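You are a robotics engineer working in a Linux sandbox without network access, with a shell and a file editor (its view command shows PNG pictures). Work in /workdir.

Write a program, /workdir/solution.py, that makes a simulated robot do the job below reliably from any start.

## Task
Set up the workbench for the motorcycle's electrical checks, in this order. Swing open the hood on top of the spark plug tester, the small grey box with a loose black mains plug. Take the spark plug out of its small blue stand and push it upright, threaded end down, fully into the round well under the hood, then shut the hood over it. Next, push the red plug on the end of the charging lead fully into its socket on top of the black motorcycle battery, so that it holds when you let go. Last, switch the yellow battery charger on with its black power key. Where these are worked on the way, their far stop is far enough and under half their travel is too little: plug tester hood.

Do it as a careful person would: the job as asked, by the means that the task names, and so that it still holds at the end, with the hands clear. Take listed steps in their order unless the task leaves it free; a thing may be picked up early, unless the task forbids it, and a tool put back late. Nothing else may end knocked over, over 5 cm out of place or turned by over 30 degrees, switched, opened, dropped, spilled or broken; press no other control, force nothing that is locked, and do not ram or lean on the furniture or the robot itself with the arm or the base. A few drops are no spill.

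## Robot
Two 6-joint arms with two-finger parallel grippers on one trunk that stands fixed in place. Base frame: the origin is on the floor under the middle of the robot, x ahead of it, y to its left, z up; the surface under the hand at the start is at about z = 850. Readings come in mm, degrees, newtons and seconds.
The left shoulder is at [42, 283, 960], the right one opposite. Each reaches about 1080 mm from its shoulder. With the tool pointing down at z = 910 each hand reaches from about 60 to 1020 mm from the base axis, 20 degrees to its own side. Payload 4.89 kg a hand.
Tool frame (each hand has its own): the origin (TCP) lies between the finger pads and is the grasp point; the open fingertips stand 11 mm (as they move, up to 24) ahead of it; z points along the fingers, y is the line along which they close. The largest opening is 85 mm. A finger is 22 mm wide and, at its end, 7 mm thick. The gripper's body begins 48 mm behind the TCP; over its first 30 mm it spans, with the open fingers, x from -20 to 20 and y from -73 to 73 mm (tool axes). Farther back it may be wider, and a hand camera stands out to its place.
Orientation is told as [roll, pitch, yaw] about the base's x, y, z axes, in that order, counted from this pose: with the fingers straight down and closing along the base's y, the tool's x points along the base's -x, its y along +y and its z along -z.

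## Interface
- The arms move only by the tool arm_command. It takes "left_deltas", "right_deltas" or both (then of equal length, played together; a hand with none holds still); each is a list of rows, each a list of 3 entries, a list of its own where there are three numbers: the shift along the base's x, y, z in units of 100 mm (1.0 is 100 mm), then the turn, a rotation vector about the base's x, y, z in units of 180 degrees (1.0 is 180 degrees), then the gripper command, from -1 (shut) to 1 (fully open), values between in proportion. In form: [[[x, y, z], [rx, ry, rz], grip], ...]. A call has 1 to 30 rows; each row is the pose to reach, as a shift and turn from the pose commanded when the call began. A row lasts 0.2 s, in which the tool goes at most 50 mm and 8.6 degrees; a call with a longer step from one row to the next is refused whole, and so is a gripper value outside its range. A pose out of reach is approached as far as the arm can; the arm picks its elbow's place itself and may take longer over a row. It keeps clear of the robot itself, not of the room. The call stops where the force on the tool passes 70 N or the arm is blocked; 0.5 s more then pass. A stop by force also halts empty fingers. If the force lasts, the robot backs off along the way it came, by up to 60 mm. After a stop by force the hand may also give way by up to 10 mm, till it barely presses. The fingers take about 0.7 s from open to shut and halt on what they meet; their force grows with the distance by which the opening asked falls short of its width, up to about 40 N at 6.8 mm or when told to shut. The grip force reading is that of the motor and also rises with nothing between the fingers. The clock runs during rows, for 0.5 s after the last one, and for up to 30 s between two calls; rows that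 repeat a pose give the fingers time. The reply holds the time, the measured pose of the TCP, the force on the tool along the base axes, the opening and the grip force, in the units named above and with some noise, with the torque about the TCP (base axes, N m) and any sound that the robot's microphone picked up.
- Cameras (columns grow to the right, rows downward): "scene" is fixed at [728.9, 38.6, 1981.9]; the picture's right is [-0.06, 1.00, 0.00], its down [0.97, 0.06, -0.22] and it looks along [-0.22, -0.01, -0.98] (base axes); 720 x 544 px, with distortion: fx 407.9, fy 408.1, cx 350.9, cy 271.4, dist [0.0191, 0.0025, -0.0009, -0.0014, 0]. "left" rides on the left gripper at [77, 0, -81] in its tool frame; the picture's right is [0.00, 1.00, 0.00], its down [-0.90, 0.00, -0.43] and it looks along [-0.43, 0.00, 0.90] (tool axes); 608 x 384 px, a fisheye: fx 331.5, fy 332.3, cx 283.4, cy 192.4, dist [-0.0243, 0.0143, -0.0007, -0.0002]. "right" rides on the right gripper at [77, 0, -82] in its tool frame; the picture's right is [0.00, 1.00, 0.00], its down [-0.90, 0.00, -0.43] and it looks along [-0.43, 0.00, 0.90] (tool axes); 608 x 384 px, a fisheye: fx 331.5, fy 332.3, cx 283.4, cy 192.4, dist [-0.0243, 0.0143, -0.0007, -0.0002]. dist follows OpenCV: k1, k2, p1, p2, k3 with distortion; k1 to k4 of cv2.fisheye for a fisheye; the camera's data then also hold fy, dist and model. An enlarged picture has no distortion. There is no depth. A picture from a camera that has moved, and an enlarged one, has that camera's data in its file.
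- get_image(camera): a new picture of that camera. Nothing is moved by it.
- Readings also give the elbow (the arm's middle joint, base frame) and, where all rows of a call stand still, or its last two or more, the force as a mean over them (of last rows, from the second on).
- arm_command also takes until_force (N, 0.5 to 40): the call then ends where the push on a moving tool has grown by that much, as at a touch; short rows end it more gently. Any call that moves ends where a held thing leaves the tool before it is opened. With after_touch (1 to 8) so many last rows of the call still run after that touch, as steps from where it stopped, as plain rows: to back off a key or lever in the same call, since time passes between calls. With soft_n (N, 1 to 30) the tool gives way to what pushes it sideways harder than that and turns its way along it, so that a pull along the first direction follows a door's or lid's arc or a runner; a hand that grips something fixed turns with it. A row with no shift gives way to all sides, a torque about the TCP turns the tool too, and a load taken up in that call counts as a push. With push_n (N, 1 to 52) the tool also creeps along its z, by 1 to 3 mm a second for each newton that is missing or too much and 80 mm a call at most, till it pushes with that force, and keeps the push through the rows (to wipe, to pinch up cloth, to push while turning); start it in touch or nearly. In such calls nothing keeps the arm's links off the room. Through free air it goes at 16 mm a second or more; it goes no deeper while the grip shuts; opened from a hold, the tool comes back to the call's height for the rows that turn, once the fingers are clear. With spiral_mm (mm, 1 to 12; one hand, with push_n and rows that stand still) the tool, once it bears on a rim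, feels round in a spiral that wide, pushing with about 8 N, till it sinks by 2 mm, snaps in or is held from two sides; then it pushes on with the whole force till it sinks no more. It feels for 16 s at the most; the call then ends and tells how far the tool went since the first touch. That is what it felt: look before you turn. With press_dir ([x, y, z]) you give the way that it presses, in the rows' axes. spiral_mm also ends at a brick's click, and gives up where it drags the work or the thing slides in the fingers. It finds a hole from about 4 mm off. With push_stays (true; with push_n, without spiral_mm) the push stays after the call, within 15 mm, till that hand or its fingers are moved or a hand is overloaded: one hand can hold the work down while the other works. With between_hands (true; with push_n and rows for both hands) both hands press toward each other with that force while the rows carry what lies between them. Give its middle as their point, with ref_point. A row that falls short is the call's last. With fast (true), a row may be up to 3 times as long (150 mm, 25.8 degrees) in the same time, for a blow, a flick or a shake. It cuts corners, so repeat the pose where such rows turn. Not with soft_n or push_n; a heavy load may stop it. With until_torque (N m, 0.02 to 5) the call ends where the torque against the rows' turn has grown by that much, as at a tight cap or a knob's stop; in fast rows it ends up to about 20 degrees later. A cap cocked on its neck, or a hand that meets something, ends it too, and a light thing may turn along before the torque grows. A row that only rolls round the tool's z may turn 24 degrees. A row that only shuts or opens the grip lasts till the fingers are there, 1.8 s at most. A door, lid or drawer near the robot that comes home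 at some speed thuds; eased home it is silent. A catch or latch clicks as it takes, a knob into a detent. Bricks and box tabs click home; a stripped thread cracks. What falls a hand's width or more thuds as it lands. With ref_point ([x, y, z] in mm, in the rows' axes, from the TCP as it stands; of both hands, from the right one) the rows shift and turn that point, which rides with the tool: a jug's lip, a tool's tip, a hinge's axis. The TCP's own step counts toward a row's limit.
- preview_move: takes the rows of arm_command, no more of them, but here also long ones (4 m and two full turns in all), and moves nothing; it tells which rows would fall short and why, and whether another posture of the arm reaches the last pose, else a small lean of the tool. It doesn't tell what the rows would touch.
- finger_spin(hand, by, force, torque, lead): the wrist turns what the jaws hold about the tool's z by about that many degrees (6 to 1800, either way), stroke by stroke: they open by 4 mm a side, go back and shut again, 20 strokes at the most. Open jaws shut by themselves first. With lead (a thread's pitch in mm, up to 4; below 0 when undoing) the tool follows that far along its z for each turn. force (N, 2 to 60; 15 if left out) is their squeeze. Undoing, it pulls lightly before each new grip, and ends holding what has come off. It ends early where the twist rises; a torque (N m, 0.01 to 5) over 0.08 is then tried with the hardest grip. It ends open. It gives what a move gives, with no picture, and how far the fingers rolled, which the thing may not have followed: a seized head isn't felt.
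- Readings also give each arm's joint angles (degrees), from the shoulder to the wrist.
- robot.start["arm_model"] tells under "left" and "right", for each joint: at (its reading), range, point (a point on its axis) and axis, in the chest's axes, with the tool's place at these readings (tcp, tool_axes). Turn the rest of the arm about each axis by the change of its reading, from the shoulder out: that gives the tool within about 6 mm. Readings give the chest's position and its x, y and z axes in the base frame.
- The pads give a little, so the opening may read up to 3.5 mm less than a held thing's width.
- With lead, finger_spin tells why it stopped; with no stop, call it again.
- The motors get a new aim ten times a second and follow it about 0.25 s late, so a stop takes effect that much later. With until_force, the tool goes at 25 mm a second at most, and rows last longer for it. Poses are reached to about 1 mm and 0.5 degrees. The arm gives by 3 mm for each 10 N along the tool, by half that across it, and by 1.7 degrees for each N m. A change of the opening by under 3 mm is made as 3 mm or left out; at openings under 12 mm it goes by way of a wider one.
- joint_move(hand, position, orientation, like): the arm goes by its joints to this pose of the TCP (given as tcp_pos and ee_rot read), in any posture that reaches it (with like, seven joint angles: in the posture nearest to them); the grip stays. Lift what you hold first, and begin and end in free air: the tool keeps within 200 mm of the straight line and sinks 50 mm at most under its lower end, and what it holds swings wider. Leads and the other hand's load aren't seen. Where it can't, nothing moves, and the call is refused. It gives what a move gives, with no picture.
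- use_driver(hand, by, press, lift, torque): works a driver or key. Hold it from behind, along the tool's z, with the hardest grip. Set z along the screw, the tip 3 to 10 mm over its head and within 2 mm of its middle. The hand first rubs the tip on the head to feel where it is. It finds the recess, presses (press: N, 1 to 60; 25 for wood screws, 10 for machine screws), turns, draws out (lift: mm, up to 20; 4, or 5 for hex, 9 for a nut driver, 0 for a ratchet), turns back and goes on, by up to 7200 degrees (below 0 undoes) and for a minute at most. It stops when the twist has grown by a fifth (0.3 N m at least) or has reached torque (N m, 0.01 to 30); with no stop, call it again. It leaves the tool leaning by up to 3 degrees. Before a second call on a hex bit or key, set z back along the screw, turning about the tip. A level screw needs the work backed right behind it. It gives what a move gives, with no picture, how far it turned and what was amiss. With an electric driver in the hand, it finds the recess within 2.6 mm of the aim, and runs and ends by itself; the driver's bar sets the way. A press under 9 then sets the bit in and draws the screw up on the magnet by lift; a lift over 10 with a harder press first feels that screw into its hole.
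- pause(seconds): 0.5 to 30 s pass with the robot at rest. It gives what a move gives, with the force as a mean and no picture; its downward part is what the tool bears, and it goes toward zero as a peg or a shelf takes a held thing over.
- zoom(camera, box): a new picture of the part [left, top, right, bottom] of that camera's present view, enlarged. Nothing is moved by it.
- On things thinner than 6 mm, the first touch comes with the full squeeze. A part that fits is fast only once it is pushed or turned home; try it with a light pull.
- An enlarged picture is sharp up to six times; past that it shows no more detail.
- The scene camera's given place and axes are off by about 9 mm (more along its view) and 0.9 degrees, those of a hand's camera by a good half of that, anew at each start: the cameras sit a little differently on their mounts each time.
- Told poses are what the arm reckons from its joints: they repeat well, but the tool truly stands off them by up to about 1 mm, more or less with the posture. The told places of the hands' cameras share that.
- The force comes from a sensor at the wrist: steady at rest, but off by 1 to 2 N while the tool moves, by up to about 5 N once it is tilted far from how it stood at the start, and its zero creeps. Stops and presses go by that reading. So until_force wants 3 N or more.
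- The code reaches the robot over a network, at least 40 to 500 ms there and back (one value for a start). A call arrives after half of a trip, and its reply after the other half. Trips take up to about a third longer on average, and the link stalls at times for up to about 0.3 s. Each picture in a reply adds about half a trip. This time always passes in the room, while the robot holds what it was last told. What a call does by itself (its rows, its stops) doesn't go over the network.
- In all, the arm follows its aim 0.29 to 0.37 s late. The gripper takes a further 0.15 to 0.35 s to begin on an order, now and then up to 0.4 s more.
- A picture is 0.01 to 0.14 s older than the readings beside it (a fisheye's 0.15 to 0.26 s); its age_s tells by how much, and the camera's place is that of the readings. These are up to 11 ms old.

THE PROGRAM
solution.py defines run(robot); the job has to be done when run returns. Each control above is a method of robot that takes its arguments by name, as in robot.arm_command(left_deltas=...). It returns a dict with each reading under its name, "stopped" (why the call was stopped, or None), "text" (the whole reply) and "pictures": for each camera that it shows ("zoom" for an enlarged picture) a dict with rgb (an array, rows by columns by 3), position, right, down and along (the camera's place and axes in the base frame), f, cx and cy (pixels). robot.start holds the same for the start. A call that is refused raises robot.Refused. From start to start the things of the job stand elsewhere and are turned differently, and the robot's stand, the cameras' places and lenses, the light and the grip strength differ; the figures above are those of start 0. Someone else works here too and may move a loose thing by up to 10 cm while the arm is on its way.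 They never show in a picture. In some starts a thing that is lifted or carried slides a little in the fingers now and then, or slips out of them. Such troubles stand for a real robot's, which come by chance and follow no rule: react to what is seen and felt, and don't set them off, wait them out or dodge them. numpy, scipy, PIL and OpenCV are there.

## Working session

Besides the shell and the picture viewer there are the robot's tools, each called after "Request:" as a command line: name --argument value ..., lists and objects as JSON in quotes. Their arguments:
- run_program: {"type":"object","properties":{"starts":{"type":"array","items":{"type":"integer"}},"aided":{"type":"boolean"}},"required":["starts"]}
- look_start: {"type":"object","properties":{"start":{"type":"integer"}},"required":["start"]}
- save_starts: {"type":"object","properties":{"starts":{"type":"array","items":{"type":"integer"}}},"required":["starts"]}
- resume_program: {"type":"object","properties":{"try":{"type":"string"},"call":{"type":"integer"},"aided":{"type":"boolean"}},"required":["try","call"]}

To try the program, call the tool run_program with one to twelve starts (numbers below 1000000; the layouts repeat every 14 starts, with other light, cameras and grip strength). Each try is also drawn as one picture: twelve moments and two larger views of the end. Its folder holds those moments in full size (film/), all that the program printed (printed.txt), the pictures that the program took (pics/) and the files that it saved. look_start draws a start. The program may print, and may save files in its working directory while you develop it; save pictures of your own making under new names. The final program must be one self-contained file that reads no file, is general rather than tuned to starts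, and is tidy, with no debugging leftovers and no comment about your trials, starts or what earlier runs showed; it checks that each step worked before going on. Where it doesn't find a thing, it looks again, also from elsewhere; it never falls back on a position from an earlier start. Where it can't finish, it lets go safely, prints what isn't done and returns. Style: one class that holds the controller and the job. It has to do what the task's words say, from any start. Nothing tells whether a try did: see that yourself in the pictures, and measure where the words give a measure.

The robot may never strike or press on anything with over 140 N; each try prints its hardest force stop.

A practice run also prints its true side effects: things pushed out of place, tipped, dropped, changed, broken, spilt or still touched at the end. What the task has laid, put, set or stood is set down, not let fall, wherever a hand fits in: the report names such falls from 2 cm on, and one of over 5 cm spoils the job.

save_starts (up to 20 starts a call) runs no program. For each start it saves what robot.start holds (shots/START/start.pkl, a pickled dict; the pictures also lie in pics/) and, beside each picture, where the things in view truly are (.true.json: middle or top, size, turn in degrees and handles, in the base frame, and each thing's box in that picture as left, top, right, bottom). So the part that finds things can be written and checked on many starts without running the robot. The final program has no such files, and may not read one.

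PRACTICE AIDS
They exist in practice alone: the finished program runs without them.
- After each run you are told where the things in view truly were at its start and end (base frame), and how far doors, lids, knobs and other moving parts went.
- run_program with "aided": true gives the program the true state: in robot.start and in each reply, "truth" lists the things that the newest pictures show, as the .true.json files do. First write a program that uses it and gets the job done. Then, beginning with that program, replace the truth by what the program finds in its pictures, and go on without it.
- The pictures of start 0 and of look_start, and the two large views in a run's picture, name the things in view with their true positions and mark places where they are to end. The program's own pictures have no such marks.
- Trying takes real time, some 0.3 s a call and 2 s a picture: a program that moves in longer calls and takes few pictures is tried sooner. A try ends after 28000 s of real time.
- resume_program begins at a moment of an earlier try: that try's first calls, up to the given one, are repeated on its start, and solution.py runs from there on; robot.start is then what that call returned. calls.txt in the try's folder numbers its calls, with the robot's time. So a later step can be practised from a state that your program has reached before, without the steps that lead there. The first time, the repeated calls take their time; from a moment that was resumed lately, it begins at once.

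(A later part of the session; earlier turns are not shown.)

```bash
cd /workdir && ls && cmp main.py solution.py; wc -l main.py && sed -n 1,330p main.py
```

```text
aided.py
base.py
cal.py
cal2.py
cal3.py
calall.py
design.py
dev.py
dump.py
e1.py
e2.py
e3.py
e4.py
e5.py
ed.py
ex1.py
ex2.py
ex3.py
ex4.py
ex5.py
ex6.py
exdrop.py
exfault.py
exfault2.py
exfault3.py
exfault4.py
exfault5.py
exhold.py
exoff.py
expiv.py
exr1.py
exr2.py
exreach.py
exseat.py
final_v1.py
lg.sh
look.py
main.py
main_v1.py
main_v2.py
main_v3.py
mk.sh
models.py
mont.py
mounts.pkl
mounts0.pkl
pics
runs
shots
show.py
solution.py
start0
t1.py
t10.py
t11.py
t12.py
t13.py
t14.py
t15.py
t16.py
t17.py
t18.py
t19.py
t2.py
t20.py
t21.py
t22.py
t3.py
t4.py
t5.py
t6.py
t7.py
t8.py
t9.py
th.py
th2.py
th3.py
th4.py
th5.py
tmp
tri.py
tri2.py
vis.py
x0.npy
923 main.py
"""Sets up the workbench: spark plug into its tester, charging plug into the battery, charger on.

Things are found by laying models of their outlines over the pictures. A model is a list of convex parts, each a
pair of corner points and colour, in the order in which they cover each other; a part without a colour only hides
what lies behind it. Lengths are in mm, angles in degrees, and a pose is a 4 x 4 matrix. A hand's own axes are
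those of the base when its fingers point down and close along y.
"""
import itertools
from types import SimpleNamespace

import cv2
import numpy as np
from numpy.linalg import inv, norm
from scipy.optimize import least_squares
from scipy.spatial import ConvexHull
from scipy.spatial.transform import Rotation


def pose(at=(0, 0, 0), yaw=0, pitch=0, roll=0):
    matrix = np.eye(4)
    matrix[:3, :3] = Rotation.from_euler('ZYX', [yaw, pitch, roll], degrees=True).as_matrix()
    matrix[:3, 3] = at
    return matrix


def angles(frame):
    """Yaw, pitch and roll of a pose."""
    return Rotation.from_matrix(frame[:3, :3]).as_euler('ZYX', degrees=True)


def up(height):
    return pose([0, 0, height])


def lies(frame):
    """Whether a pose is tipped onto its side, or farther."""
    return frame[2, 2] < 0.4


def gap(a, b):
    return norm(a[:3, 3] - b[:3, 3])


def alike(a, b):
    """Whether two poses are turned much the same way."""
    return np.allclose(a[:3, :3], b[:3, :3], atol=0.2)


def apply(frame, points):
    return np.asarray(points) @ frame[:3, :3].T + frame[:3, 3]


def placed(frame, parts):
    return [(apply(frame, points), colour) for points, colour in parts]


def blank(parts):
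    """The same parts without colour."""
    return [(points, None) for points, _ in parts]


def corners(parts):
    return np.vstack([points for points, _ in parts])


def distance(points, parts):
    """How far each point lies outside the parts, near enough; negative inside."""
    least = np.full(len(points), np.inf)
    for part, _ in parts:
        faces = ConvexHull(np.vstack([part, part + 0.01])).equations
        least = np.minimum(least, (points @ faces[:, :3].T + faces[:, 3]).max(1))
    return least


def centre(frame, parts):
    """The point halfway up a model's axis."""
    return apply(frame, [0, 0, corners(parts)[:, 2].max() / 2])


def tumbled(frame, parts):
    """A model's pose, and others round the same middle in which it stands, leans or lies every way."""
    return [frame] + [pose(centre(frame, parts), yaw, tilt) @ pose(-centre(up(0), parts))
                      for tilt, step in ((0, 90), (45, 45), (90, 30)) for yaw in range(0, 360, step)]


def box(xs, ys, zs):
    return np.array(list(itertools.product(xs, ys, zs)), float)


def lattice(points, spacing=12):
    """A grid that fills the box round the points."""
    return box(*(np.linspace(min(c), max(c), int(np.ptp(c) / spacing) + 2) for c in points.T))


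def rounded(xs, ys, zs, radius):
    rays = np.delete(box(*[(-1, 0, 1)] * 3), 13, axis=0)
    core = box(*(np.add(ends, [radius, -radius]) for ends in (xs, ys, zs)))
    return (core[:, None] + radius * rays / norm(rays, axis=1, keepdims=True)).reshape(-1, 3)


def drum(width, zs, x=0, y=0):
    turns = np.radians(np.arange(0, 360, 12))
    return np.array([[x + width / 2 * np.cos(t), y + width / 2 * np.sin(t), z] for z in zs for t in turns])


SIDES = {'left': 1, 'right': -1}
SHOULDER, WRIST, ARM = (42, 283, 960), (0, 0, 290), 885
BENCH = 850
SAFE = BENCH + 270
WIDE = 85
PADS = up(-15)
TRIES = 8

# Places over which a hand looks for a lost thing, and poses (x, y, z, yaw, pitch) from which its camera is calibrated.
LOOKOUTS = [(420, 150), (420, -150), (720, -150), (720, 150)]
CALIBRATION = [(560, 150, 1120, -30, 25), (560, 260, 1120, -140, -15), (450, 330, 1120, -70, -10),
               (450, 200, 1270, 0, 10), (480, 100, 1120, 70, -10), (340, 200, 1120, 0, -20)]

# How far a model may be shifted along x, y, z and turned about them while it is fitted.
FREE = (100, 100, 100, 100, 100, 100)
UPRIGHT = (100, 100, 100, 0, 0, 100)
SLIDING = (100, 100, 0, 0, 0, 100)
STANDING = (100, 100, 1.5, 0, 0, 100)
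FLOATING = (100, 100, 20, 1, 1, 100)
SWINGING = (0, 2, 0, 0, 100, 0)
SINKING = (1, 1, 10, 2, 2, 20)
RESTING = (20, 20, 0.3, 1, 1, 20)

WOOD, GREY, SLATE, DARK, BLACK = (130, 115, 92), (62, 68, 70), (48, 47, 46), (22, 21, 20), (3, 5, 3)
STEEL, WHITE, GOLD, GREEN = (72, 70, 58), (140, 136, 126), (60, 44, 12), (103, 120, 104)
BLUE, RED, YELLOW, SMOKE = (33, 44, 57), (90, 25, 22), (120, 88, 20), (62, 65, 66)

# The tester's origin is on the bench under its well, the hood's on its hinge.
TESTER = [(rounded((-111.5, 39.4), (-69.7, 69.7), (2.5, 60), 5), GREY),
          (box((-105.7, -80.4), (-14.8, 54.5), [60]), BLACK), (drum(22, (60, 61), -90, -49), DARK),
          (drum(34, (55, 76)), GREY), (drum(34, (76, 77)), STEEL), (drum(16.8, [76.7]), DARK)]
HINGE = pose([38, 0, 62])
HOOD = [(box((-101.5, -2.5), (-31.6, 31.6), (0, 101.6)), SMOKE),
        (box((-4.5, -2.5), (-29.2, 29.2), (0, 101.6)), DARK),
        (box((-120, -101.5), (-15, 15), (98.6, 101.6)), DARK),
        (box((-101.5, -2.5), (-31.6, 31.6), (98.6, 101.6)), DARK)]
HOOD_OPEN = 80
CUPS = [pose([0, 22.4 * side, 5]) for side in (-1, 1)]
DISPLAY = box(np.linspace(11, 36, 40), np.linspace(-38, 38, 120), [73.5])
POWER_KEY = (-24.5, -42, 76)
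MODELS = {
    'tester': TESTER + blank(placed(HINGE, HOOD)),
    'hood': HOOD,
    'stand': [(box((-21.5, 21.5), (-44.5, 44.5), (0, 4)), BLUE)]
             + [(apply(cup, drum(30, (-3, 17))), BLUE) for cup in CUPS],
    'spark plug': [(drum(14, (0, 19)), DARK), (drum(19.3, (19, 35)), STEEL), (drum(11.4, (35, 69)), WHITE),
                   (drum(5.6, (69, 81.6)), STEEL)],
    'battery': [(box((-73, 73), (-43, 43), (0, 115)), SLATE),
                (rounded((-75.5, 75.5), (-43.8, 43.8), (114, 125), 1.7), SLATE), (drum(32.4, (125, 136.8)), DARK),
                (drum(18.4, [127.5]), GOLD), (drum(13.4, [127.5]), DARK), (drum(6.1, [127.5]), GOLD)]
               + [(drum(16, (125, 142), x, y), None) for x in (-60, 60) for y in (-28, 28)],
    'charging plug': [(apply(pose([0, 0, 20], pitch=90), drum(6.2, (12, 28))), DARK),
                      (np.vstack([drum(23.6, (0, 28.5)), drum(21.6, [29.5])]), RED)],
    'charger': [(rounded((-59.7, 59.7), (-79.5, 79.5), (7, 73), 8), YELLOW),
                (box((-52.9, 52.9), (-72.4, 72.4), [73.5]), DARK), (box((7.1, 39.8), (-42.8, 42.8), [73.5]), GREEN)],
}

# A loose plug is looked for standing and lying, on the bench and on top of its holder: pairs of pose and ground colour.
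RESTS = {name: [(up(level) @ rest, ground) for level, ground in ((0, WOOD), top) for rest in (up(0), lying)]
         for name, top, lying in (('spark plug', (60, GREY), pose([-41, 0, 12], pitch=95)),
                                  ('charging plug', (125, SLATE), pose([0, 15, 12], roll=90)))}

# Rim and seat are heights over the bench of a plug's foot as it enters its holder and as it sits there.
# The grips are poses of the hand on the plug, leaning less or more, that leave its foot free; the lifts are those for
# a plug that lies. Both may be turned round the plug by the spins, each at a cost, which keep the fingers off a lead.
SPARK_PLUG = SimpleNamespace(
    name='spark plug', holder='tester', rim=77, seat=60, width=11.4, push=15, pull=0,
    grips=[pose([-5, 0, 62.5], pitch=-15), pose([-18, 0, 63], pitch=-45)],
    lifts=[pose([-19, 0, z], pitch=-90) @ pose(yaw=half) for z in (50, 66, 6) for half in (0, 180)],
    spins={spin: 0 for spin in range(0, 360, 15)})
CHARGING_PLUG = SimpleNamespace(
    name='charging plug', holder='battery', rim=137, seat=127.7, width=23.6, push=30, pull=4,
    grips=[up(37), pose([-9.5, 0, 38.8], pitch=-30), pose([-15, 0, 36], pitch=-50)],
    lifts=[pose([-15, 0, 36], pitch=-50), pose([-15, 0, 36], 180, 50)],
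    spins={spin + half: abs(spin) / 10 for spin in range(-45, 46, 15) for half in (0, 180)})


class Workbench:
    def __init__(self, robot):
        self.robot = robot
        self.reading = robot.start
        self.lens = robot.start['pictures']
        self.mount = {hand: inv(self.at(hand)) @ self.told_pose(self.lens[hand]) for hand in SIDES}
        self.opening = dict.fromkeys(SIDES, WIDE)
        self.models = dict(MODELS)
        self.where = {}
        self.blocked = []
        self.load = None

    # The job

    def run(self):
        steps = [('find the things on the bench', self.survey),
                 ("open the tester's hood", lambda: self.swing_hood(HOOD_OPEN)),
                 ('push the spark plug into the well', lambda: self.plug_in(SPARK_PLUG)),
                 ("shut the tester's hood", lambda: self.swing_hood(0)),
                 ('push the charging plug into the battery', lambda: self.plug_in(CHARGING_PLUG)),
                 ('switch the charger on', self.switch_on)]
        while steps and self.attempt(*steps[0]):
            steps.pop(0)
        self.attempt('let go and take the hands away', self.withdraw)
        print('Not done: ' + '; '.join(what for what, _ in steps) if steps else 'The workbench is set up.')

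    def attempt(self, what, step):
        """Runs a step until it passes its own checks. Each step starts from whatever state it finds."""
        for _ in range(TRIES):
            try:
                step()
                return True
            except (RuntimeError, ValueError, self.robot.Refused) as trouble:
                print(f'Could not {what}: {trouble}')
        return False

    def survey(self):
        """Takes rough places from the scene camera and calibrates the hands' cameras for the close work."""
        self.park(*SIDES)
        for name in ('tester', 'stand', 'battery', 'charger', 'charging plug'):
            found = self.spot('scene', name, (650, 0), 500)
            if found is not None:
                self.where[name] = found
        for hand in SIDES:
            self.calibrate(hand)

    def swing_hood(self, goal):
        """Brings the hood to an angle, and presses it down if it stays ajar where it should be shut."""
        hand = self.locate('tester')
        slack = 6 if goal else 1
        angle = self.hood_angle(hand)
        if abs(angle - goal) > 6:
            self.lead_hood(hand, angle, goal)
            angle = self.hood_angle(hand)
        if slack < angle < 10 and not goal:
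            self.press(hand, 'tester', (-54, 0, 163.6 + 1.6 * angle), 10 + 1.6 * angle)
            angle = self.hood_angle(hand)
        if abs(angle - goal) > slack:
            raise RuntimeError(f'the hood stands at {angle:.0f} degrees')

    def lead_hood(self, hand, angle, goal):
        """Takes the hood by the sides of its tab and leads it round the hinge, feeling for the stop at the end."""
        def at_tab(turn):
            return self.where['tester'] @ HINGE @ pose(pitch=turn) @ pose([-126.5, 0, 109.5], pitch=-45)

        self.travel(hand, at_tab(angle) @ up(45), 50)
        self.confirm(hand, 'tester')
        self.reach(hand, at_tab(angle) @ up(45), at_tab(angle))
        way = np.sign(goal - angle)
        ending = goal + way * np.arange(-3.5, 1.1 if goal else 2.1, 0.5)
        try:
            self.grip(hand, 24, 30)
            if not self.follow(hand, [at_tab(a) for a in np.linspace(angle, goal - 4 * way, 20)], until_force=15):
                self.follow(hand, [at_tab(a) for a in ending], until_force=10)
        finally:
            self.models['tester'] = MODELS['tester']
            self.let_go(hand, 50)

    def plug_in(self, plug):
        """Takes a plug from wherever it is, pushes it into its holder and sees that it stays there."""
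        if self.holding():
            self.locate(plug.holder)
        else:
            self.find_plug(plug)
            self.pick(plug, plug.lifts if lies(self.where[plug.name]) else plug.grips)
        if lies(self.load.hold):
            self.lay_on_holder()
            self.locate(plug.name)
            self.pick(plug, plug.grips)
        hand = self.load.hand
        self.carry()
        home = self.push_home()
        self.let_go(hand, plug.width + 22)
        self.watch(hand, self.where[plug.holder] @ up(plug.rim), BENCH + plug.rim + 130)
        seat = self.confirm(hand, plug.holder) @ up(plug.seat)
        found = self.in_holder(hand, plug)
        if not home or found is None or gap(found, seat) > 5:
            raise RuntimeError(f'the {plug.name} does not sit fully in the {plug.holder}')
        self.where[plug.name] = found

    def find_plug(self, plug):
        """Finds a plug in its holder, in the stand or wherever it has come to rest."""
        hand = self.locate(plug.holder)
        found = self.in_holder(hand, plug)
        if found is None and plug is SPARK_PLUG:
            hand = self.locate('stand')
            found = self.check(hand, plug.name, [self.where['stand'] @ cup for cup in CUPS], RESTING)
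        if found is not None:
            found = self.measure(hand, plug.name, found)
        if found is None:
            self.locate(plug.name)
        else:
            self.where[plug.name] = found

    def in_holder(self, hand, plug):
        seat = self.where[plug.holder] @ up(plug.seat)
        return self.check(hand, plug.name, [seat @ pose(yaw=yaw) for yaw in range(0, 360, 30)], SINKING)

    def pick(self, plug, grips):
        """Grasps a plug by the best of the grips and notes how it sits in the hand."""
        found = self.where[plug.name]
        hand = self.hand_for((found @ grips[0] + self.where[plug.holder])[1, 3] / 2)
        options = [(found @ pose(yaw=spin) @ grip, cost + 2 * rank)
                   for spin, cost in plug.spins.items() for rank, grip in enumerate(grips)]
        grasp = self.choose(hand, options, plug.width + 5, plug.name)
        opening = plug.width + np.clip(self.clearance(hand, [grasp], plug.width, plug.name), 6, 14)
        self.travel(hand, up(50) @ grasp, opening)
        shift = pose((self.confirm(hand, plug.name, RESTING) - found)[:3, 3])
        self.reach(hand, up(50) @ shift @ grasp, shift @ grasp)
        try:
            self.grip(hand, 0, plug.width)
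        except RuntimeError:
            self.let_go(hand, opening)
            raise
        self.load = SimpleNamespace(hand=hand, plug=plug, hold=inv(self.at(hand)) @ shift @ found, origin=self.at(hand))

    def lay_on_holder(self):
        """Lays a plug that is held crosswise on top of its holder, where the hand has room to take it by its end."""
        hand, plug = self.load.hand, self.load.plug
        shelf = self.where[plug.holder] @ pose([-50, 0, 0], -90) @ RESTS[plug.name][-1][0]
        options = [(shelf @ pose(yaw=spin) @ inv(self.load.hold), 0) for spin in plug.spins]
        self.set_down(self.choose(hand, options, plug.width, plug.name))
        self.where[plug.name] = shelf

    def set_down(self, goal):
        hand, plug = self.load.hand, self.load.plug
        self.travel(hand, up(30) @ goal, height=BENCH)
        self.move(hand, up(-5) @ goal, 3, until_force=4)
```

```bash
cd /workdir && sed -n 330,640p main.py
```

```text
        self.move(hand, up(-5) @ goal, 3, until_force=4)
        self.let_go(hand, plug.width + 15)

    def carry(self):
        """Brings the held plug upright over its holder, if it can with the hand facing the tester or untwisted."""
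        hand, plug = self.load.hand, self.load.plug

        def over(yaw, *offset):
            grip = inv(self.load.hold)
            rim = pose(apply(self.where[plug.holder], [0, 0, plug.rim]), yaw)
            return rim @ pose(offset, -angles(grip)[0]) @ grip

        self.move(hand, up(25) @ self.at(hand), 8)
        best = angles(self.where[plug.holder] if plug is SPARK_PLUG else self.at(hand))[0]
        for _ in range(2):
            options = [(over(best + turn, 0, 0, 15), abs(turn) / 10) for turn in range(-150, 151, 30)]
            yaw = angles(self.choose(hand, options, plug.width, plug.name))[0]
            self.travel(hand, over(yaw, -35, 40 * SIDES[hand], 25), height=BENCH)
            self.measure_hold()
            if (self.at(hand) @ self.load.hold)[2, 2] > 0.99:
                break
        self.confirm(hand, plug.holder)
        self.reach(hand, over(yaw, 0, 0, 20))
        self.confirm(hand, plug.holder)
        self.reach(hand, over(yaw, 0, 0, 15))

    def push_home(self):
        """Pushes the held plug down, feeling for the way in where it bears early, and tells whether it is home.
        One that latches has to be heard to snap and has to stand a light pull. Fails unless it can be let go."""
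        hand, plug = self.load.hand, self.load.plug
        rest, snapped = self.force(hand), False

        def proud():
            return (self.at(hand) @ self.load.hold)[2, 3] - BENCH - plug.seat

        self.move(hand, up(-proud() - 6) @ self.at(hand), 2, until_force=4)
        for _ in range(2):
            self.confirm(hand, plug.holder)
            feel = {'spiral_mm': 4} if proud() > 4 else {}
            self.command(hand, [self.at(hand)] * 12, push_n=plug.push, press_dir=[0, 0, -1], **feel)
            bottom, snapped = self.at(hand), snapped or 'heard: snap' in self.reading['text']
            for _ in range(10):
                excess = self.force(hand) - rest + plug.pull * snapped
                if excess < 1 or gap(self.at(hand), bottom) > 2:
                    break
                self.command(hand, [up(0.3 * excess) @ self.at(hand)] * 5)
            if (snapped if plug.pull else proud() < 3.5) and gap(self.at(hand), bottom) < 2:
                return True
        if proud() > plug.rim - plug.seat - 3:
            raise RuntimeError(f'the {plug.name} does not go in')
        return False

    def switch_on(self):
        hand = self.locate('charger')
        if not self.display_lit(hand):
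            self.press(hand, 'charger', POWER_KEY, 8)
            if not self.display_lit(hand):
                raise RuntimeError('its display stays blank')

    def press(self, hand, name, point, depth):
        """Presses a point on top of a thing lightly with the shut fingertips."""
        def tip_at(yaw, pitch):
            return pose(apply(self.where[name], point), yaw, pitch) @ pose([-11 * np.sign(pitch), 0, 24])

        options = [(tip_at(yaw, pitch), abs(yaw) / 20) for yaw in range(-60, 61, 20) for pitch in (-28, -20)]
        touch = inv(self.where[name]) @ self.choose(hand, options, 0, name)
        self.travel(hand, up(40) @ self.where[name] @ touch, 0)
        touch = self.confirm(hand, name) @ touch
        self.reach(hand, up(40) @ touch, up(10) @ touch)
        self.move(hand, up(-depth) @ touch, 1, until_force=7)
        self.move(hand, up(30) @ touch)

    def withdraw(self):
        """Puts back what is still held and parks both hands."""
        if self.holding():
            self.set_down(self.load.origin)
        self.park(*SIDES)

    # Moving

    def at(self, hand):
        roll, pitch, yaw = self.reading[f'{hand}_ee_rot']
        return pose(self.reading[f'{hand}_tcp_pos'], yaw, pitch, roll)

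    def force(self, hand):
        return self.reading[f'{hand}_contact_force'][2]

    def width(self, hand):
        return self.reading[f'{hand}_grip_width']

    def holding(self):
        """Whether a plug is in the fingers. One that has gone will be looked for under the hand."""
        if self.load and self.width(self.load.hand) < self.load.plug.width - 4:
            self.where[self.load.plug.name] = pose([*self.at(self.load.hand)[:2, 3], BENCH])
            self.load = None
        return self.load is not None

    def hand_for(self, y):
        """The hand that is to work at this side; the other one is taken out of its way."""
        hand = self.load.hand if self.load else 'left' if y > 10 else 'right'
        self.park(*(other for other in SIDES if other != hand))
        return hand

    def rows(self, hand, poses):
        """The rows of an arm command for the poses, with turns that stay continuous past half a turn."""
        now = self.at(hand)
        turns = Rotation.from_matrix([p[:3, :3] @ now[:3, :3].T for p in poses]).as_rotvec() / np.pi
        for last, turn in zip(turns, turns[1:]):
            if norm(turn - last) > 1:
                turn *= 1 - 2 / norm(turn)
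        grip = 2 * self.opening[hand] / WIDE - 1
        return {f'{hand}_deltas': [[((p - now)[:3, 3] / 100).tolist(), turn.tolist(), grip]
                                   for p, turn in zip(poses, turns)]}

    def command(self, hand, poses, **options):
        self.reading = self.robot.arm_command(**self.rows(hand, poses), **options)
        if self.load and not self.holding():
            raise RuntimeError('it slipped out of the fingers')

    def follow(self, hand, poses, **options):
        """Runs the hand through poses. Tells whether it ended at a touch that was asked for."""
        for first in range(0, len(poses), 22):
            part = poses[first:first + 22]
            self.command(hand, part + part[-1:], **options)
            if self.reading['stopped'] and 'until_force' in options:
                return True
            if self.reading['stopped'] or 'out of reach' in self.reading['text']:
                raise RuntimeError(self.reading['stopped'] or 'the place is out of reach')
        return False

    @staticmethod
    def line(start, goal, step=35, turn=7):
        """Poses on the way from start to goal. The yaw never passes through 180, so the wrist doesn't wind up."""
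        a, b = (np.r_[p[:3, 3], angles(p)] for p in (start, goal))
        count = int(max(gap(start, goal) / step, np.abs(b - a)[3:].sum() / turn)) + 1
        return [pose(p[:3], *p[3:]) for p in np.linspace(a, b, count + 1)[1:]]

    def move(self, hand, goal, step=35, **options):
        return self.follow(hand, self.line(self.at(hand), goal, step), **options)

    def reach(self, hand, *goals):
        """Goes slowly through goals that lie close to things, and backs off if it meets anything."""
        start = self.at(hand)
        if any(self.move(hand, goal, 5, until_force=6) for goal in goals) and gap(self.at(hand), goals[-1]) > 3:
            self.blocked.append(self.at(hand))
            self.move(hand, start)
            raise RuntimeError('something is in the way')

    def ceiling(self, hand, frame):
        """The greatest height to which the arm can lift the hand from a pose."""
        x, y, z = apply(frame, WRIST) - np.multiply(SHOULDER, [1, SIDES[hand], 1])
        return frame[2, 3] - z + np.sqrt(max(ARM ** 2 - x ** 2 - y ** 2, 0))

    def route(self, hand, goal, height=SAFE):
        """Poses from over the hand to over the goal: at height, or higher if known things are in the way."""
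        start = self.at(hand)
        if norm((goal - start)[:2, 3]) < 30 and alike(goal, start):
            height = BENCH
        for level in range(int(np.clip(goal[2, 3], height, SAFE)), SAFE + 200, 20):
            way = [up(max(min(level, self.ceiling(hand, p)) - p[2, 3], 0)) @ p
                   for p in [start] + self.line(start, goal)]
            if self.clearance(hand, way, self.width(hand)) > 12:
                break
        return way

    def travel(self, hand, goal, opening=None, height=SAFE):
        way = self.route(hand, goal, height)
        self.move(hand, way[0])
        self.opening[hand] = self.opening[hand] if opening is None else opening
        self.follow(hand, [p for leg in zip(way, way[1:]) for p in self.line(*leg, 45, 8)])
        if gap(way[-1], goal) > 1:
            self.reach(hand, goal)

    def park(self, *hands):
        for hand in hands:
            goal = pose([560, 420 * SIDES[hand], 1260])
            if gap(self.at(hand), goal) > 20:
                self.travel(hand, goal)

    def grip(self, hand, opening, expected):
        self.opening[hand] = opening
        self.command(hand, [self.at(hand)] * 2)
        if abs(self.width(hand) - expected) > 3:
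            self.blocked.append(self.at(hand))
            raise RuntimeError(f'the fingers stand at {self.width(hand):.0f} mm instead of {expected:.0f}')

    def let_go(self, hand, opening):
        self.load = None
        self.opening[hand] = opening
        self.command(hand, [self.at(hand)] * 2)
        self.move(hand, self.at(hand) @ up(50), 15)

    def choose(self, hand, options, opening, target):
        """Of pairs of pose and cost, a pose within reach: cheap, near to upright and clear of all but the target."""
        ranked = []
        for goal, cost in options:
            room = self.clearance(hand, [goal], opening, target)
            if room > -10 and not lies(goal):
                cost += np.abs(angles(goal)) @ [0.04, 0.05, 0.3] - min(room, 4 * room, 18)
                cost += sum(20 for other in self.blocked if alike(goal, other) and norm((goal - other)[:2, 3]) < 30)
                ranked.append((cost, goal))
        for _, goal in sorted(ranked, key=lambda option: option[0]):
            way = self.route(hand, goal)[::-3][::-1] + [goal]
            if 'fall short' not in self.robot.preview_move(**self.rows(hand, way))['text']:
                return goal
        raise RuntimeError(f'the hand has no way to get at the {target}')

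    @staticmethod
    def fingers(opening):
        """A model of the fingers in the hand's axes."""
        tip = 11 + 13 * np.sqrt(1 - min(opening / WIDE, 1) ** 2)
        return [(box(xs, side * (opening / 2 + np.array(ys)), zs), None) for side in (-1, 1)
                for xs, ys, zs in (((-11.5, 11.5), (0, 13), (-tip, 25)), ((-17, 17), (4, 33), (22, 60)))]

    def clearance(self, hand, poses, opening, target=None):
        """The least distance from the hand and its load, at any of the poses, to the things that are known."""
        parts = [points for points, _ in self.fingers(opening)]
        parts += [box((-17, 17), (-68, 68), (60, 85)), box((-34, 55), (-34, 34), (85, 150)),
                  box((-98, -34), (-15, 15), (83, 118))]
        if self.load and self.load.hand == hand:
            target = self.load.plug.name
            parts += [points for points, _ in placed(self.load.hold, MODELS[target])]
        points = np.vstack([lattice(part) for part in parts])
        points = np.vstack([apply(p, points) for p in poses])
        over_bench = points[:, 2].min() - BENCH
        return min(distance(points, self.known(self.where.keys() - {target})).min(), 15 + 5 * over_bench)

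    def known(self, names):
        return [part for name in names for part in placed(self.where[name], self.models[name])]

    # Finding things

    def watch(self, hand, place, height=SAFE):
        """Holds the hand's camera over a place, which it then sees a little above the middle of its picture."""
        x, y, z = place[:3, 3]
        pitch = -np.clip((np.hypot(x, y) - 750) / 7, 0, 28)
        eye = apply(pose(pitch=pitch), self.mount[hand][:3, 3])
        back = eye[0] + (height + eye[2] - z) * np.tan(np.radians(18 - pitch))
        self.travel(hand, pose([x - back, y, height], pitch=pitch), None if self.load else WIDE)

    def locate(self, name):
        """Finds a thing and measures its pose from close by. Gives the hand whose camera then looks at it."""
        middle = pose(centre(up(0), MODELS[name]))
        for found in self.sightings(name):
            for _ in range(3):
                if found is None:
                    break
                aim = found @ middle
                hand = self.hand_for(aim[1, 3])
                self.watch(hand, aim)
                hint = found if name in RESTS else pose([*found[:2, 3], BENCH], angles(found)[0])
                found = self.spot(hand, name, aim[:2, 3], 120, [hint])
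                if found is not None and gap(found @ middle, aim) < 40:
                    found = self.measure(hand, name, found) if name in RESTS else found
                    if found is not None:
                        self.where[name] = found
                        return hand
        raise RuntimeError(f'the {name} is nowhere to be seen')

    def sightings(self, name):
        """Where a thing last was, then where the scene camera sees it, then what the hands see from lookouts."""
        yield self.where.get(name)
        self.park(*SIDES)
        yield self.spot('scene', name, (650, 0), 500)
        for x, y in LOOKOUTS:
            hand = self.hand_for(y)
            self.watch(hand, pose([x, y, BENCH]), SAFE + 130)
            yield self.spot(hand, name, (x, y), 250)

    def spot(self, camera, name, middle, reach, hints=()):
        """The pose of a thing that rests within reach of middle, or None if the camera doesn't show it there."""
        parts, rests = self.models[name], RESTS.get(name, [(up(0), WOOD)])
        span = reach + np.abs(corners(placed(rests[-1][0], parts))[:, :2]).max()
        view = self.view(camera, box((-span, span), (-span, span), [BENCH]) + [*middle, 0], name)
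        guesses = [guess @ rest for rest, ground in rests
                   for guess in self.search(view, placed(rest, parts), ground, middle, reach)]
        leads = [self.best_fit([view], parts, [guess], SLIDING, 10) for guess in [*hints, *guesses]]
        best, least = None, 0.5
        for guess, promise in sorted(leads, key=lambda lead: -lead[1])[:10]:
            if promise < 0.3 or least > 0.6:
                break
            if name in RESTS:
                found, quality = self.examine(camera, name, tumbled(guess, parts), FREE, 10)
            else:
                found, quality = self.examine(camera, name, [guess], SLIDING if camera in SIDES else FLOATING)
            if quality > least:
                best, least = found, quality
        return best

    def examine(self, camera, name, guesses, give, reach=5, parts=None):
        """Fits a thing's model to an enlarged picture of the guessed poses."""
        parts = parts or self.models[name]
        view = self.view(camera, np.vstack([apply(guess, corners(parts)) for guess in guesses]), name)
        return self.best_fit([view], parts, guesses, give, reach, least=80)

    def check(self, camera, name, guesses, give, parts=None):
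        """The pose at which a thing is seen, close to one of the guesses; None if it is at none."""
        found, quality = self.examine(camera, name, guesses, give, parts=parts)
        return found if quality > 0.45 else None

    def measure(self, hand, name, guess):
        """The pose of a plug that stands, leans or lies, from views from two sides; None if they don't agree."""
        parts, start, views = MODELS[name], self.at(hand), []
        guesses = tumbled(guess, parts)
        for x, y in ((0, -70), (60, 70)):
            self.command(hand, self.line(self.at(hand), pose([x, y * SIDES[hand], 0]) @ start))
            views.append(self.view(hand, np.vstack([apply(guess, corners(parts)) for guess in guesses]), name))
        found = self.best_fit(views, parts, guesses, FREE, 10)[0]
        (x, y, z), middle = found[:3, 2], centre(found, parts)
        flat = [pose([*middle[:2], BENCH], np.degrees(np.arctan2(y, x)) + half) @ rest
                for rest, _ in RESTS[name] if lies(rest) for half in (0, 180)]
```

```bash
cd /workdir && sed -n 640,960p main.py; cat mk.sh; cat expiv.py; cat ed.py
```

```text
                for rest, _ in RESTS[name] if lies(rest) for half in (0, 180)]
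        flat = [rest for rest in flat if abs(z) < 0.2 and rest[2, 3] - 15 < middle[2] < rest[2, 3] + 4]
        poses, give = (flat, SLIDING) if flat else ([pose(found[:3, 3])], UPRIGHT) if z > 0.99 else ([found], FREE)
        guesses = [guess @ pose(yaw=spin) for guess in poses for spin in range(0, 360, 15)]
        found, quality = self.best_fit(views, parts, guesses, give)
        return found if quality > 0.42 and apply(found, corners(parts))[:, 2].min() > BENCH - 7 else None

    def confirm(self, hand, name, give=STANDING):
        """A last look before a thing is touched, as it may have been moved."""
        found = self.check(hand, name, [self.where[name]], give)
        if found is None or gap(found, self.where[name]) > 6:
            raise RuntimeError(f'the {name} is no longer where it was')
        self.where[name] = found
        return found

    def measure_hold(self):
        """Sees how the load sits in the fingers, as it may have slid or swung. Its upper end is in their shade."""
        hand, name, hold = self.load.hand, self.load.plug.name, self.load.hold
        guesses = [self.at(hand) @ PADS @ pose(pitch=swing) @ inv(PADS) @ hold @ up(-slide)
                   for swing in sorted(range(-35, 36, 5), key=abs) for slide in range(-5, 21, 5)]
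        found = self.check(hand, name, guesses, SINKING, MODELS[name][:2] + blank(MODELS[name][2:]))
        if found is not None:
            self.load.hold = inv(self.at(hand)) @ found

    def hood_angle(self, hand):
        """Sees how far the hood is open, and sets it so in the tester's model."""
        self.watch(hand, self.where['tester'] @ up(100))
        hinge = self.confirm(hand, 'tester') @ HINGE
        found = self.check(hand, 'hood', [hinge @ pose(pitch=a) for a in range(0, HOOD_OPEN + 1, 5)], SWINGING)
        if found is None:
            raise RuntimeError("the hood can't be made out")
        self.models['tester'] = TESTER + blank(placed(inv(self.where['tester']) @ found, HOOD))
        return np.degrees(np.arctan2(*(inv(hinge) @ found)[[0, 2], 2]))

    def display_lit(self, hand):
        """Whether the charger's display shows dark figures."""
        self.watch(hand, self.where['charger'] @ up(70))
        points = apply(self.confirm(hand, 'charger'), DISPLAY)
        view = self.view(hand, points)
        shade = self.sample(view.tones, self.project(view, points)[None])[0, :, 0]
        return np.mean(shade < np.percentile(shade, 70) - 0.4) > 0.05

    def calibrate(self, hand):
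        """Finds how the camera sits on the hand, from the bench as seen from several poses and from the fingers."""
        self.hand_for(100 * SIDES[hand])
        lens, told = self.lens[hand], self.mount[hand]
        views, hands = [], []
        for x, y, z, yaw, pitch in CALIBRATION:
            self.move(hand, pose([x, y * SIDES[hand], z], yaw * SIDES[hand], pitch))
            views.append(self.zoom(hand, [lens['cx'] - 170, 0, lens['cx'] + 170, 340]))
            hands.append(self.at(hand))
        matches = self.match(views)

        def misses(shift, turn, level):
            for view, at in zip(views, hands):
                view.pose = at @ pose(shift, *turn) @ told
            return np.concatenate([self.transfer(*match, level).ravel() / np.sqrt(1 + len(match[2]) / 10)
                                   for match in matches])

        x = least_squares(lambda x: misses(x[:3], x[3:6], x[6]), [0, 0, 0, 0, 0, 0, BENCH], loss='soft_l1').x
        shift, rest = x[:3], x[3:]
        tip = [(side * (6.55 + 4 * np.cos(t)), -6.9 - 4 * np.sin(t)) for side in (-1, 1) for t in np.arange(4) / 1.91]
        profile = tip + [(-10.55, 26), (10.55, 26)]
        fingers = [(box((-10, 10), (47.5 * side, 72.5 * side), (-3, 60)), None) for side in (-1, 1)]
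        fingers += [(np.array([[x, y * side, z] for x, z in profile for y in ys]), colour)
                    for ys, colour in (((44.5, 49.5), (60, 60, 60)), ((42.5, 44.5), DARK)) for side in (-1, 1)]
        fingers += [(box((-12, 12), (41.5 * side, 72.5 * side), (25, 60)), None) for side in (-1, 1)]
        still = SimpleNamespace(**vars(views[0]))
        still.tones, still.front, still.behind = np.mean([view.tones for view in views], 0), [], []
        for _ in range(2):
            still.pose = pose((0, 0, 0), *rest[:3]) @ told
            found, quality = self.best_fit([still], fingers, [pose(-shift)], (100, 100, 100, 0, 0, 0), 3)
            shift = -found[:3, 3]
            rest = least_squares(lambda x: misses(shift, x[:3], x[3]), rest, loss='soft_l1').x
        if quality < 0.5 or abs(rest[3] - BENCH) > 5:
            raise RuntimeError(f"the {hand} hand's camera could not be calibrated")
        self.mount[hand] = pose(shift, *rest[:3]) @ told

    def match(self, views):
        """For pairs of views, the pixels in both that show the same marks on the bench."""
        sift = cv2.SIFT_create(2500, contrastThreshold=0.015)
        marks = [sift.detectAndCompute(view.grey, None) for view in views]
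        matches = []
        for (first, (keys1, codes1)), (second, (keys2, codes2)) in itertools.combinations(zip(views, marks), 2):
            pairs = [(keys1[best.queryIdx].pt, keys2[best.trainIdx].pt) for best, other
                     in cv2.BFMatcher().knnMatch(codes1, codes2, k=2) if best.distance < 0.8 * other.distance]
            a, b = np.reshape(pairs, (-1, 2, 2)).swapaxes(0, 1) - 0.25
            near = norm(self.transfer(first, second, a, b, BENCH), axis=1) < 40
            if near.sum() >= 12:
                flat = cv2.findHomography(a[near], b[near], cv2.RANSAC, 1.2)[1][:, 0] > 0
                if flat.sum() >= 10:
                    matches.append((first, second, a[near][flat], b[near][flat]))
        if len(matches) < 4:
            raise RuntimeError('too few marks are seen on the bench')
        return matches

    def transfer(self, first, second, a, b, level):
        """How far pixels a of one view, taken to lie on a level, fall from pixels b in another."""
        eye = first.pose[:3, 3]
        rays = np.c_[(a - first.centre) / first.f, np.ones(len(a))] @ first.pose[:3, :3].T
        return self.project(second, eye + rays * (level - eye[2]) / rays[:, 2:]) - b

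    # Pictures

    @staticmethod
    def told_pose(picture):
        axes = np.transpose([picture['right'], picture['down'], picture['along']])
        matrix = pose(picture['position'])
        matrix[:3, :3] = Rotation.from_matrix(axes).as_matrix()
        return matrix

    def eye(self, camera):
        return self.at(camera) @ self.mount[camera] if camera in SIDES else self.told_pose(self.lens[camera])

    def view(self, camera, points, subject=None):
        """An enlarged picture of the points, with what is known to lie in front of its subject and behind it."""
        lens = self.lens[camera]
        seen = apply(inv(self.eye(camera)), points)
        off = norm(seen[:, :2], axis=1, keepdims=True)
        spread = np.arctan2(off, seen[:, 2:]) / off if lens.get('model') == 'fisheye' else 1 / seen[:, 2:]
        px = [lens['cx'], lens['cy']] + lens['f'] * seen[:, :2] * spread
        margin = 6 + 12 * lens['f'] / norm(seen, axis=1).mean()
        size = np.array(lens['rgb'].shape[1::-1])
        low = np.clip(px.min(0) - margin, 0, size - 30)
        view = self.zoom(camera, [*low, *np.clip(px.max(0) + margin, low + 30, size)])
        if camera in SIDES:
            view.front = placed(self.at(camera), self.fingers(self.width(camera)))
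        if self.load and self.load.hand == camera and self.load.plug.name != subject:
            view.front += blank(placed(self.at(camera) @ self.load.hold, MODELS[self.load.plug.name]))
        if camera in SIDES and subject in ('hood', 'spark plug', 'charging plug'):
            near = [name for name in ('stand', 'tester', 'battery') if name in self.where
                    and norm((self.where[name][:3, 3] - points.mean(0))[:2]) < 100 + np.ptp(points[:, 0]) / 2]
            view.behind = [(part, colour) for part, colour in self.known(near) if colour]
        return view

    def zoom(self, camera, region):
        self.reading = self.robot.pause(seconds=0.5)
        picture = self.robot.zoom(camera=camera, box=[int(edge) for edge in region])['pictures']['zoom']
        rgb = np.asarray(picture['rgb'])
        return SimpleNamespace(grey=cv2.cvtColor(rgb, cv2.COLOR_RGB2GRAY), pose=self.eye(camera), f=picture['f'],
                               tones=cv2.GaussianBlur(self.tones(rgb), (0, 0), 1), front=[], behind=[],
                               centre=np.array([picture['cx'], picture['cy']]), size=np.array(rgb.shape[1::-1]))

    @staticmethod
    def tones(rgb):
        """Colours as log brightness and two log ratios, so that steps between them don't depend on the light."""
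        mix = np.array([[1 / 3, 2, 0], [1 / 3, -2, -2], [1 / 3, 0, 2]], np.float32)
        return np.log(np.asarray(rgb, np.float32) + 12) @ mix

    @staticmethod
    def project(view, points):
        seen = apply(inv(view.pose), points)
        return view.centre + view.f * seen[..., :2] / np.maximum(seen[..., 2:], 1)

    @staticmethod
    def sample(image, px):
        return cv2.remap(image, px.astype(np.float32), None, cv2.INTER_LINEAR, borderMode=cv2.BORDER_REPLICATE)

    def outline(self, view, parts, spacing=5):
        """Points on the visible edges of the parts, with each edge's normal in the picture and step in colour."""
        layers = view.behind + parts + view.front
        labels = np.full(view.size[::-1], -1, np.int16)
        rings = []
        for label, (points, _) in enumerate(layers):
            px = self.project(view, points)
            ring = cv2.convexHull(px.astype(np.float32), returnPoints=False)[:, 0]
            cv2.fillConvexPoly(labels, np.round(px[ring] * 16).astype(np.int32), label, shift=4)
            rings.append((points[ring], px[ring]))
        colours = self.tones([colour or (np.nan,) * 3 for _, colour in layers] + [WOOD])
        edges = []
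        for label in range(len(view.behind), len(view.behind) + len(parts)):
            points, px = (np.vstack([ring, ring[:1]]) for ring in rings[label])
            sides = np.diff(px, axis=0)
            run = np.r_[0, np.cumsum(norm(sides, axis=1))]
            along = np.arange(0, run[-1] - 0.01, np.clip(run[-1] / 30, 2, spacing))
            points = np.transpose([np.interp(along, run, column) for column in points.T])
            sides = sides[np.searchsorted(run, along, 'right') - 1]
            normals = sides[:, ::-1] * [1, -1] / norm(sides, axis=1, keepdims=True)
            px = self.project(view, points)
            inner, outer = (labels.T[tuple(np.clip(np.round(px + normals * shift).astype(int), 0, view.size - 1).T)]
                            for shift in (-1.3, 1.8))
            steps = colours[label] - colours[outer]
            seen = (inner == label) & (norm(steps, axis=1) > 0.15) & ((px > 3) & (px < view.size - 4)).all(1)
            edges.append(np.c_[points, normals, steps][seen])
        edges = np.vstack(edges)
        return np.split(edges[distance(edges[:, :3], view.behind) > -1], [3, 5], axis=1)

    def best_fit(self, views, parts, guesses, give, reach=5, least=1):
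        """Of the fits from several guesses, the pose that explains most edges, and the share of them that is seen.
        An outline with less than the least number of points counts as partly missing."""
        fits = [self.fit(views, parts, guess, give, reach) for guess in guesses]
        found, seen = max(fits, key=lambda fit: np.sum(fit[1] - 0.3))
        return found, seen.sum() / max(len(seen), least)

    def fit(self, views, parts, guess, give, reach):
        """Draws a model onto the edges within reach of it. Gives its pose and how well each edge point is seen."""
        free = np.flatnonzero(give)
        spring = 4 / np.array(give)[free] ** 2
        state = np.zeros(6)
        pivot = pose(guess[:3, 3], np.degrees(np.arctan2(-guess[0, 1], guess[1, 1])))

        def moved(step):
            return pivot @ pose(step[:3], *step[:2:-1]) @ inv(pivot) @ guess

        def layered(view):
            from_below = parts is MODELS['spark plug'] and (inv(guess) @ view.pose)[2, 3] < 20
            return placed(moved(state), parts[::-1] if from_below else parts)

        size = np.median(np.ptp(corners(parts), axis=0))
        for reach in np.geomspace(reach, max(0.8, size / 100), 5):
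            probes = [moved(state + probe) @ inv(moved(state)) for probe in 0.1 * np.eye(6)[free]]
            edges = [self.offsets(view, layered(view), probes, reach) for view in views]
            if min(map(len, edges)) < 15:
                return guess, np.zeros(1)
            (shift, trust, pixel), slope = np.vstack(edges).T[:3], np.vstack(edges)[:, 3:] / 0.1
            change = np.zeros(len(free))
            for width in (1, 0.5, 0.3, 0.2, 0.2):
                weight = trust / (1 + ((shift - slope @ change) / (width * np.maximum(reach, 3 * pixel))) ** 2)
                change = np.linalg.solve(slope.T * weight @ slope + np.diag(spring + 0.02),
                                         slope.T @ (weight * shift) - spring * state[free])
            state[free] += change
        return moved(state), trust * (np.abs(shift - slope @ change) < np.maximum(0.75 * reach, 1.5 * pixel))

    def offsets(self, view, parts, probes, reach):
        """A row for each point of an outline: how far off its edge is seen, how clearly, the size of a pixel there,
        and how far each of the probing motions would move the point toward it."""
        points, normals, steps = self.outline(view, parts)
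        if not len(points):
            return []
        px = self.project(view, points)
        pixel = norm(points - view.pose[:3, 3], axis=1) / view.f
        shift, trust = self.nearest_edges(view, px, normals, steps, np.ceil(max(reach / pixel.mean(), 2.5)))
        moves = [((self.project(view, apply(probe, points)) - px) * normals).sum(1) * pixel for probe in probes]
        return np.transpose([shift * pixel, trust, pixel, *moves])

    def nearest_edges(self, view, px, normals, steps, span):
        """How far along each normal the picture shows the expected step in colour, and how clearly, from 0 to 1."""
        shifts = np.arange(-span - 1, span + 1.1, 0.5)
        lines = px[:, None] + normals[:, None] * shifts[:, None]
        profile = np.mean([self.sample(view.tones, lines + aside * normals[:, None, ::-1] * [1, -1])
                           for aside in (-2, 0, 2)], 0)
        shifts, size = shifts[2:-2], norm(steps, axis=1)
        drops = np.einsum('nsc,nc->ns', profile[:, :-4] - profile[:, 4:], steps / size[:, None])
        best = np.argmax(drops * np.exp(-0.7 * (shifts / span) ** 2), axis=1)
        peak = drops[np.arange(len(px)), best]
        weight = (np.maximum(drops - 0.6 * peak[:, None], 0) + 1e-9) * (np.abs(shifts - shifts[best, None]) < 2.1)
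        return weight @ shifts / weight.sum(1), np.clip(peak / (0.05 + 0.1 * size), 0, 1) ** 2

    def search(self, view, parts, ground, middle, reach):
        """The poses on the bench at which a model's outline agrees best with a view.
        The outline is that from above or, of a slender thing on end, from a slant."""
        radius = norm(corners(parts)[:, :2], axis=1).max()
        cell = np.clip(radius / 16, 3, 5)
        slant = 25 if np.ptp(corners(parts)[:, 2]) > 4 * radius else 0
        above = SimpleNamespace(pose=pose(pitch=slant) @ pose([0, 0, 3000], 90, 180), f=6000, centre=300, front=[],
                                size=np.array([600, 600]), behind=[(box((-200, 200), (-200, 200), [-5]), ground)])
        points, normals, steps = self.outline(above, parts, 2 * cell)
        keep = slice(None, None, len(points) // 90 + 1)
        points, normals, steps = points[keep], normals[keep] @ above.pose[:3, :2].T, steps[keep]
        steps = steps / norm(steps, axis=1, keepdims=True)
        pad, count = int(radius / cell) + 2, int(2 * reach / cell)
        grid = (np.arange(-pad, count + pad) - count / 2) * cell
        levels = BENCH + np.round(points[:, 2] / 5) * 5
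        slopes = {}
        for z in set(levels):
            px = self.project(view, box(middle[0] + grid, middle[1] + grid, [z]).reshape(len(grid), -1, 3))
            blurred = cv2.GaussianBlur(view.tones, (0, 0), 0.9 * cell * view.f / (view.pose[2, 3] - z))
            slope = np.concatenate(np.gradient(self.sample(blurred, px), axis=(0, 1)), -1)
            seen = ((px > 0) & (px < view.size)).all(-1, keepdims=True)
            slopes[z] = seen * slope / np.hypot(norm(slope, axis=-1, keepdims=True), 0.04)
        yaws = np.arange(-180, 180, np.degrees(2.5 * cell / radius))
        scores = np.zeros((len(yaws), count, count), np.float32)
        for score, yaw in zip(scores, yaws):
            cells = np.round(apply(pose(yaw=yaw), points) / cell).astype(int) + pad
            for (i, j, _), z, normal, step in zip(cells, levels, apply(pose(yaw=yaw), normals), steps):
                score -= slopes[z][i:i + count, j:j + count] @ np.outer(normal[:2], step).astype(np.float32).ravel()
        best = scores.max(0)
        peaks = np.argwhere(best == cv2.dilate(best, np.ones((5, 5))))
        return [pose([middle[0] + grid[i + pad], middle[1] + grid[j + pad], BENCH], yaws[scores[:, i, j].argmax()])
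                for i, j in peaks[np.argsort(-best[tuple(peaks.T)])[:5]]]


def run(robot):
    Workbench(robot).run()
#!/bin/bash
cat main.py dev.py "$@" > solution.py && python -c "import solution"


class Fault(Dev):
    def push_home(s):
        l = s.load
        try: r = None; r = super().push_home(); return r
        finally:
            s.robot.get_image(camera=l.hand); t = s.robot.T.get(l.plug.name, {})
            log('   TRUTH', r, t.get('centre'), t.get('tilt'))
    def measure_hold(s):
        if s.blind: s.blind = 0; return
        super().measure_hold()
    def pick(s, plug, grips):
        e, s.e = s.e, 0
        if not e: return super().pick(plug, grips)
        P = PADS @ pose(pitch=e) @ inv(PADS)
        super().pick(plug, [g @ P for g in grips[:1]])
        s.load.hold = P @ s.load.hold
    def run(s):
        rng = np.random.default_rng(int(abs(s.at('left')[0, 3]) * 10 + s.lens['left']['f'] * 100) + 1); u = rng.uniform
        s.e = s.blind = 0; s.attempt('survey', s.survey)
        for plug, es in ((CHARGING_PLUG, [(u(-38, -25), 0), (u(-25, -12), 1), (u(-38, -25), 0)]), (SPARK_PLUG, [(u(-20, -6), 0), (u(5, 14), 0)])):
            if plug is SPARK_PLUG: s.attempt('hood', lambda: s.swing_hood(HOOD_OPEN))
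            for e, s.blind in es:
                s.e = e; log('PIVOT', plug.name, round(e, 1), 'blind' * s.blind)
                ok = s.attempt('plug', lambda: s.plug_in(plug)); t = s.robot.T.get(plug.name, {})
                log('RESULT', ok, t.get('centre'), t.get('tilt'))
                if not ok: return
Dev = Fault
import re,sys
class Ed:
    def __init__(s,f='main.py'): s.f=f; s.t=open(f).read()
    def sub(s,a,b):
        assert s.t.count(a)==1,(s.t.count(a),a); s.t=s.t.replace(a,b)
    def method(s,name,text):
        m=re.search(r'(    @staticmethod\n)?    def %s\(.*?\n(?=\n    def |\n    @|\n    # |\n\ndef )'%name,s.t,re.S); assert m,name
        s.t=s.t[:m.start()]+text.lstrip('\n')+s.t[m.end()+(0 if text else 1):]
    def save(s): open(s.f,'w').write(s.t)
```

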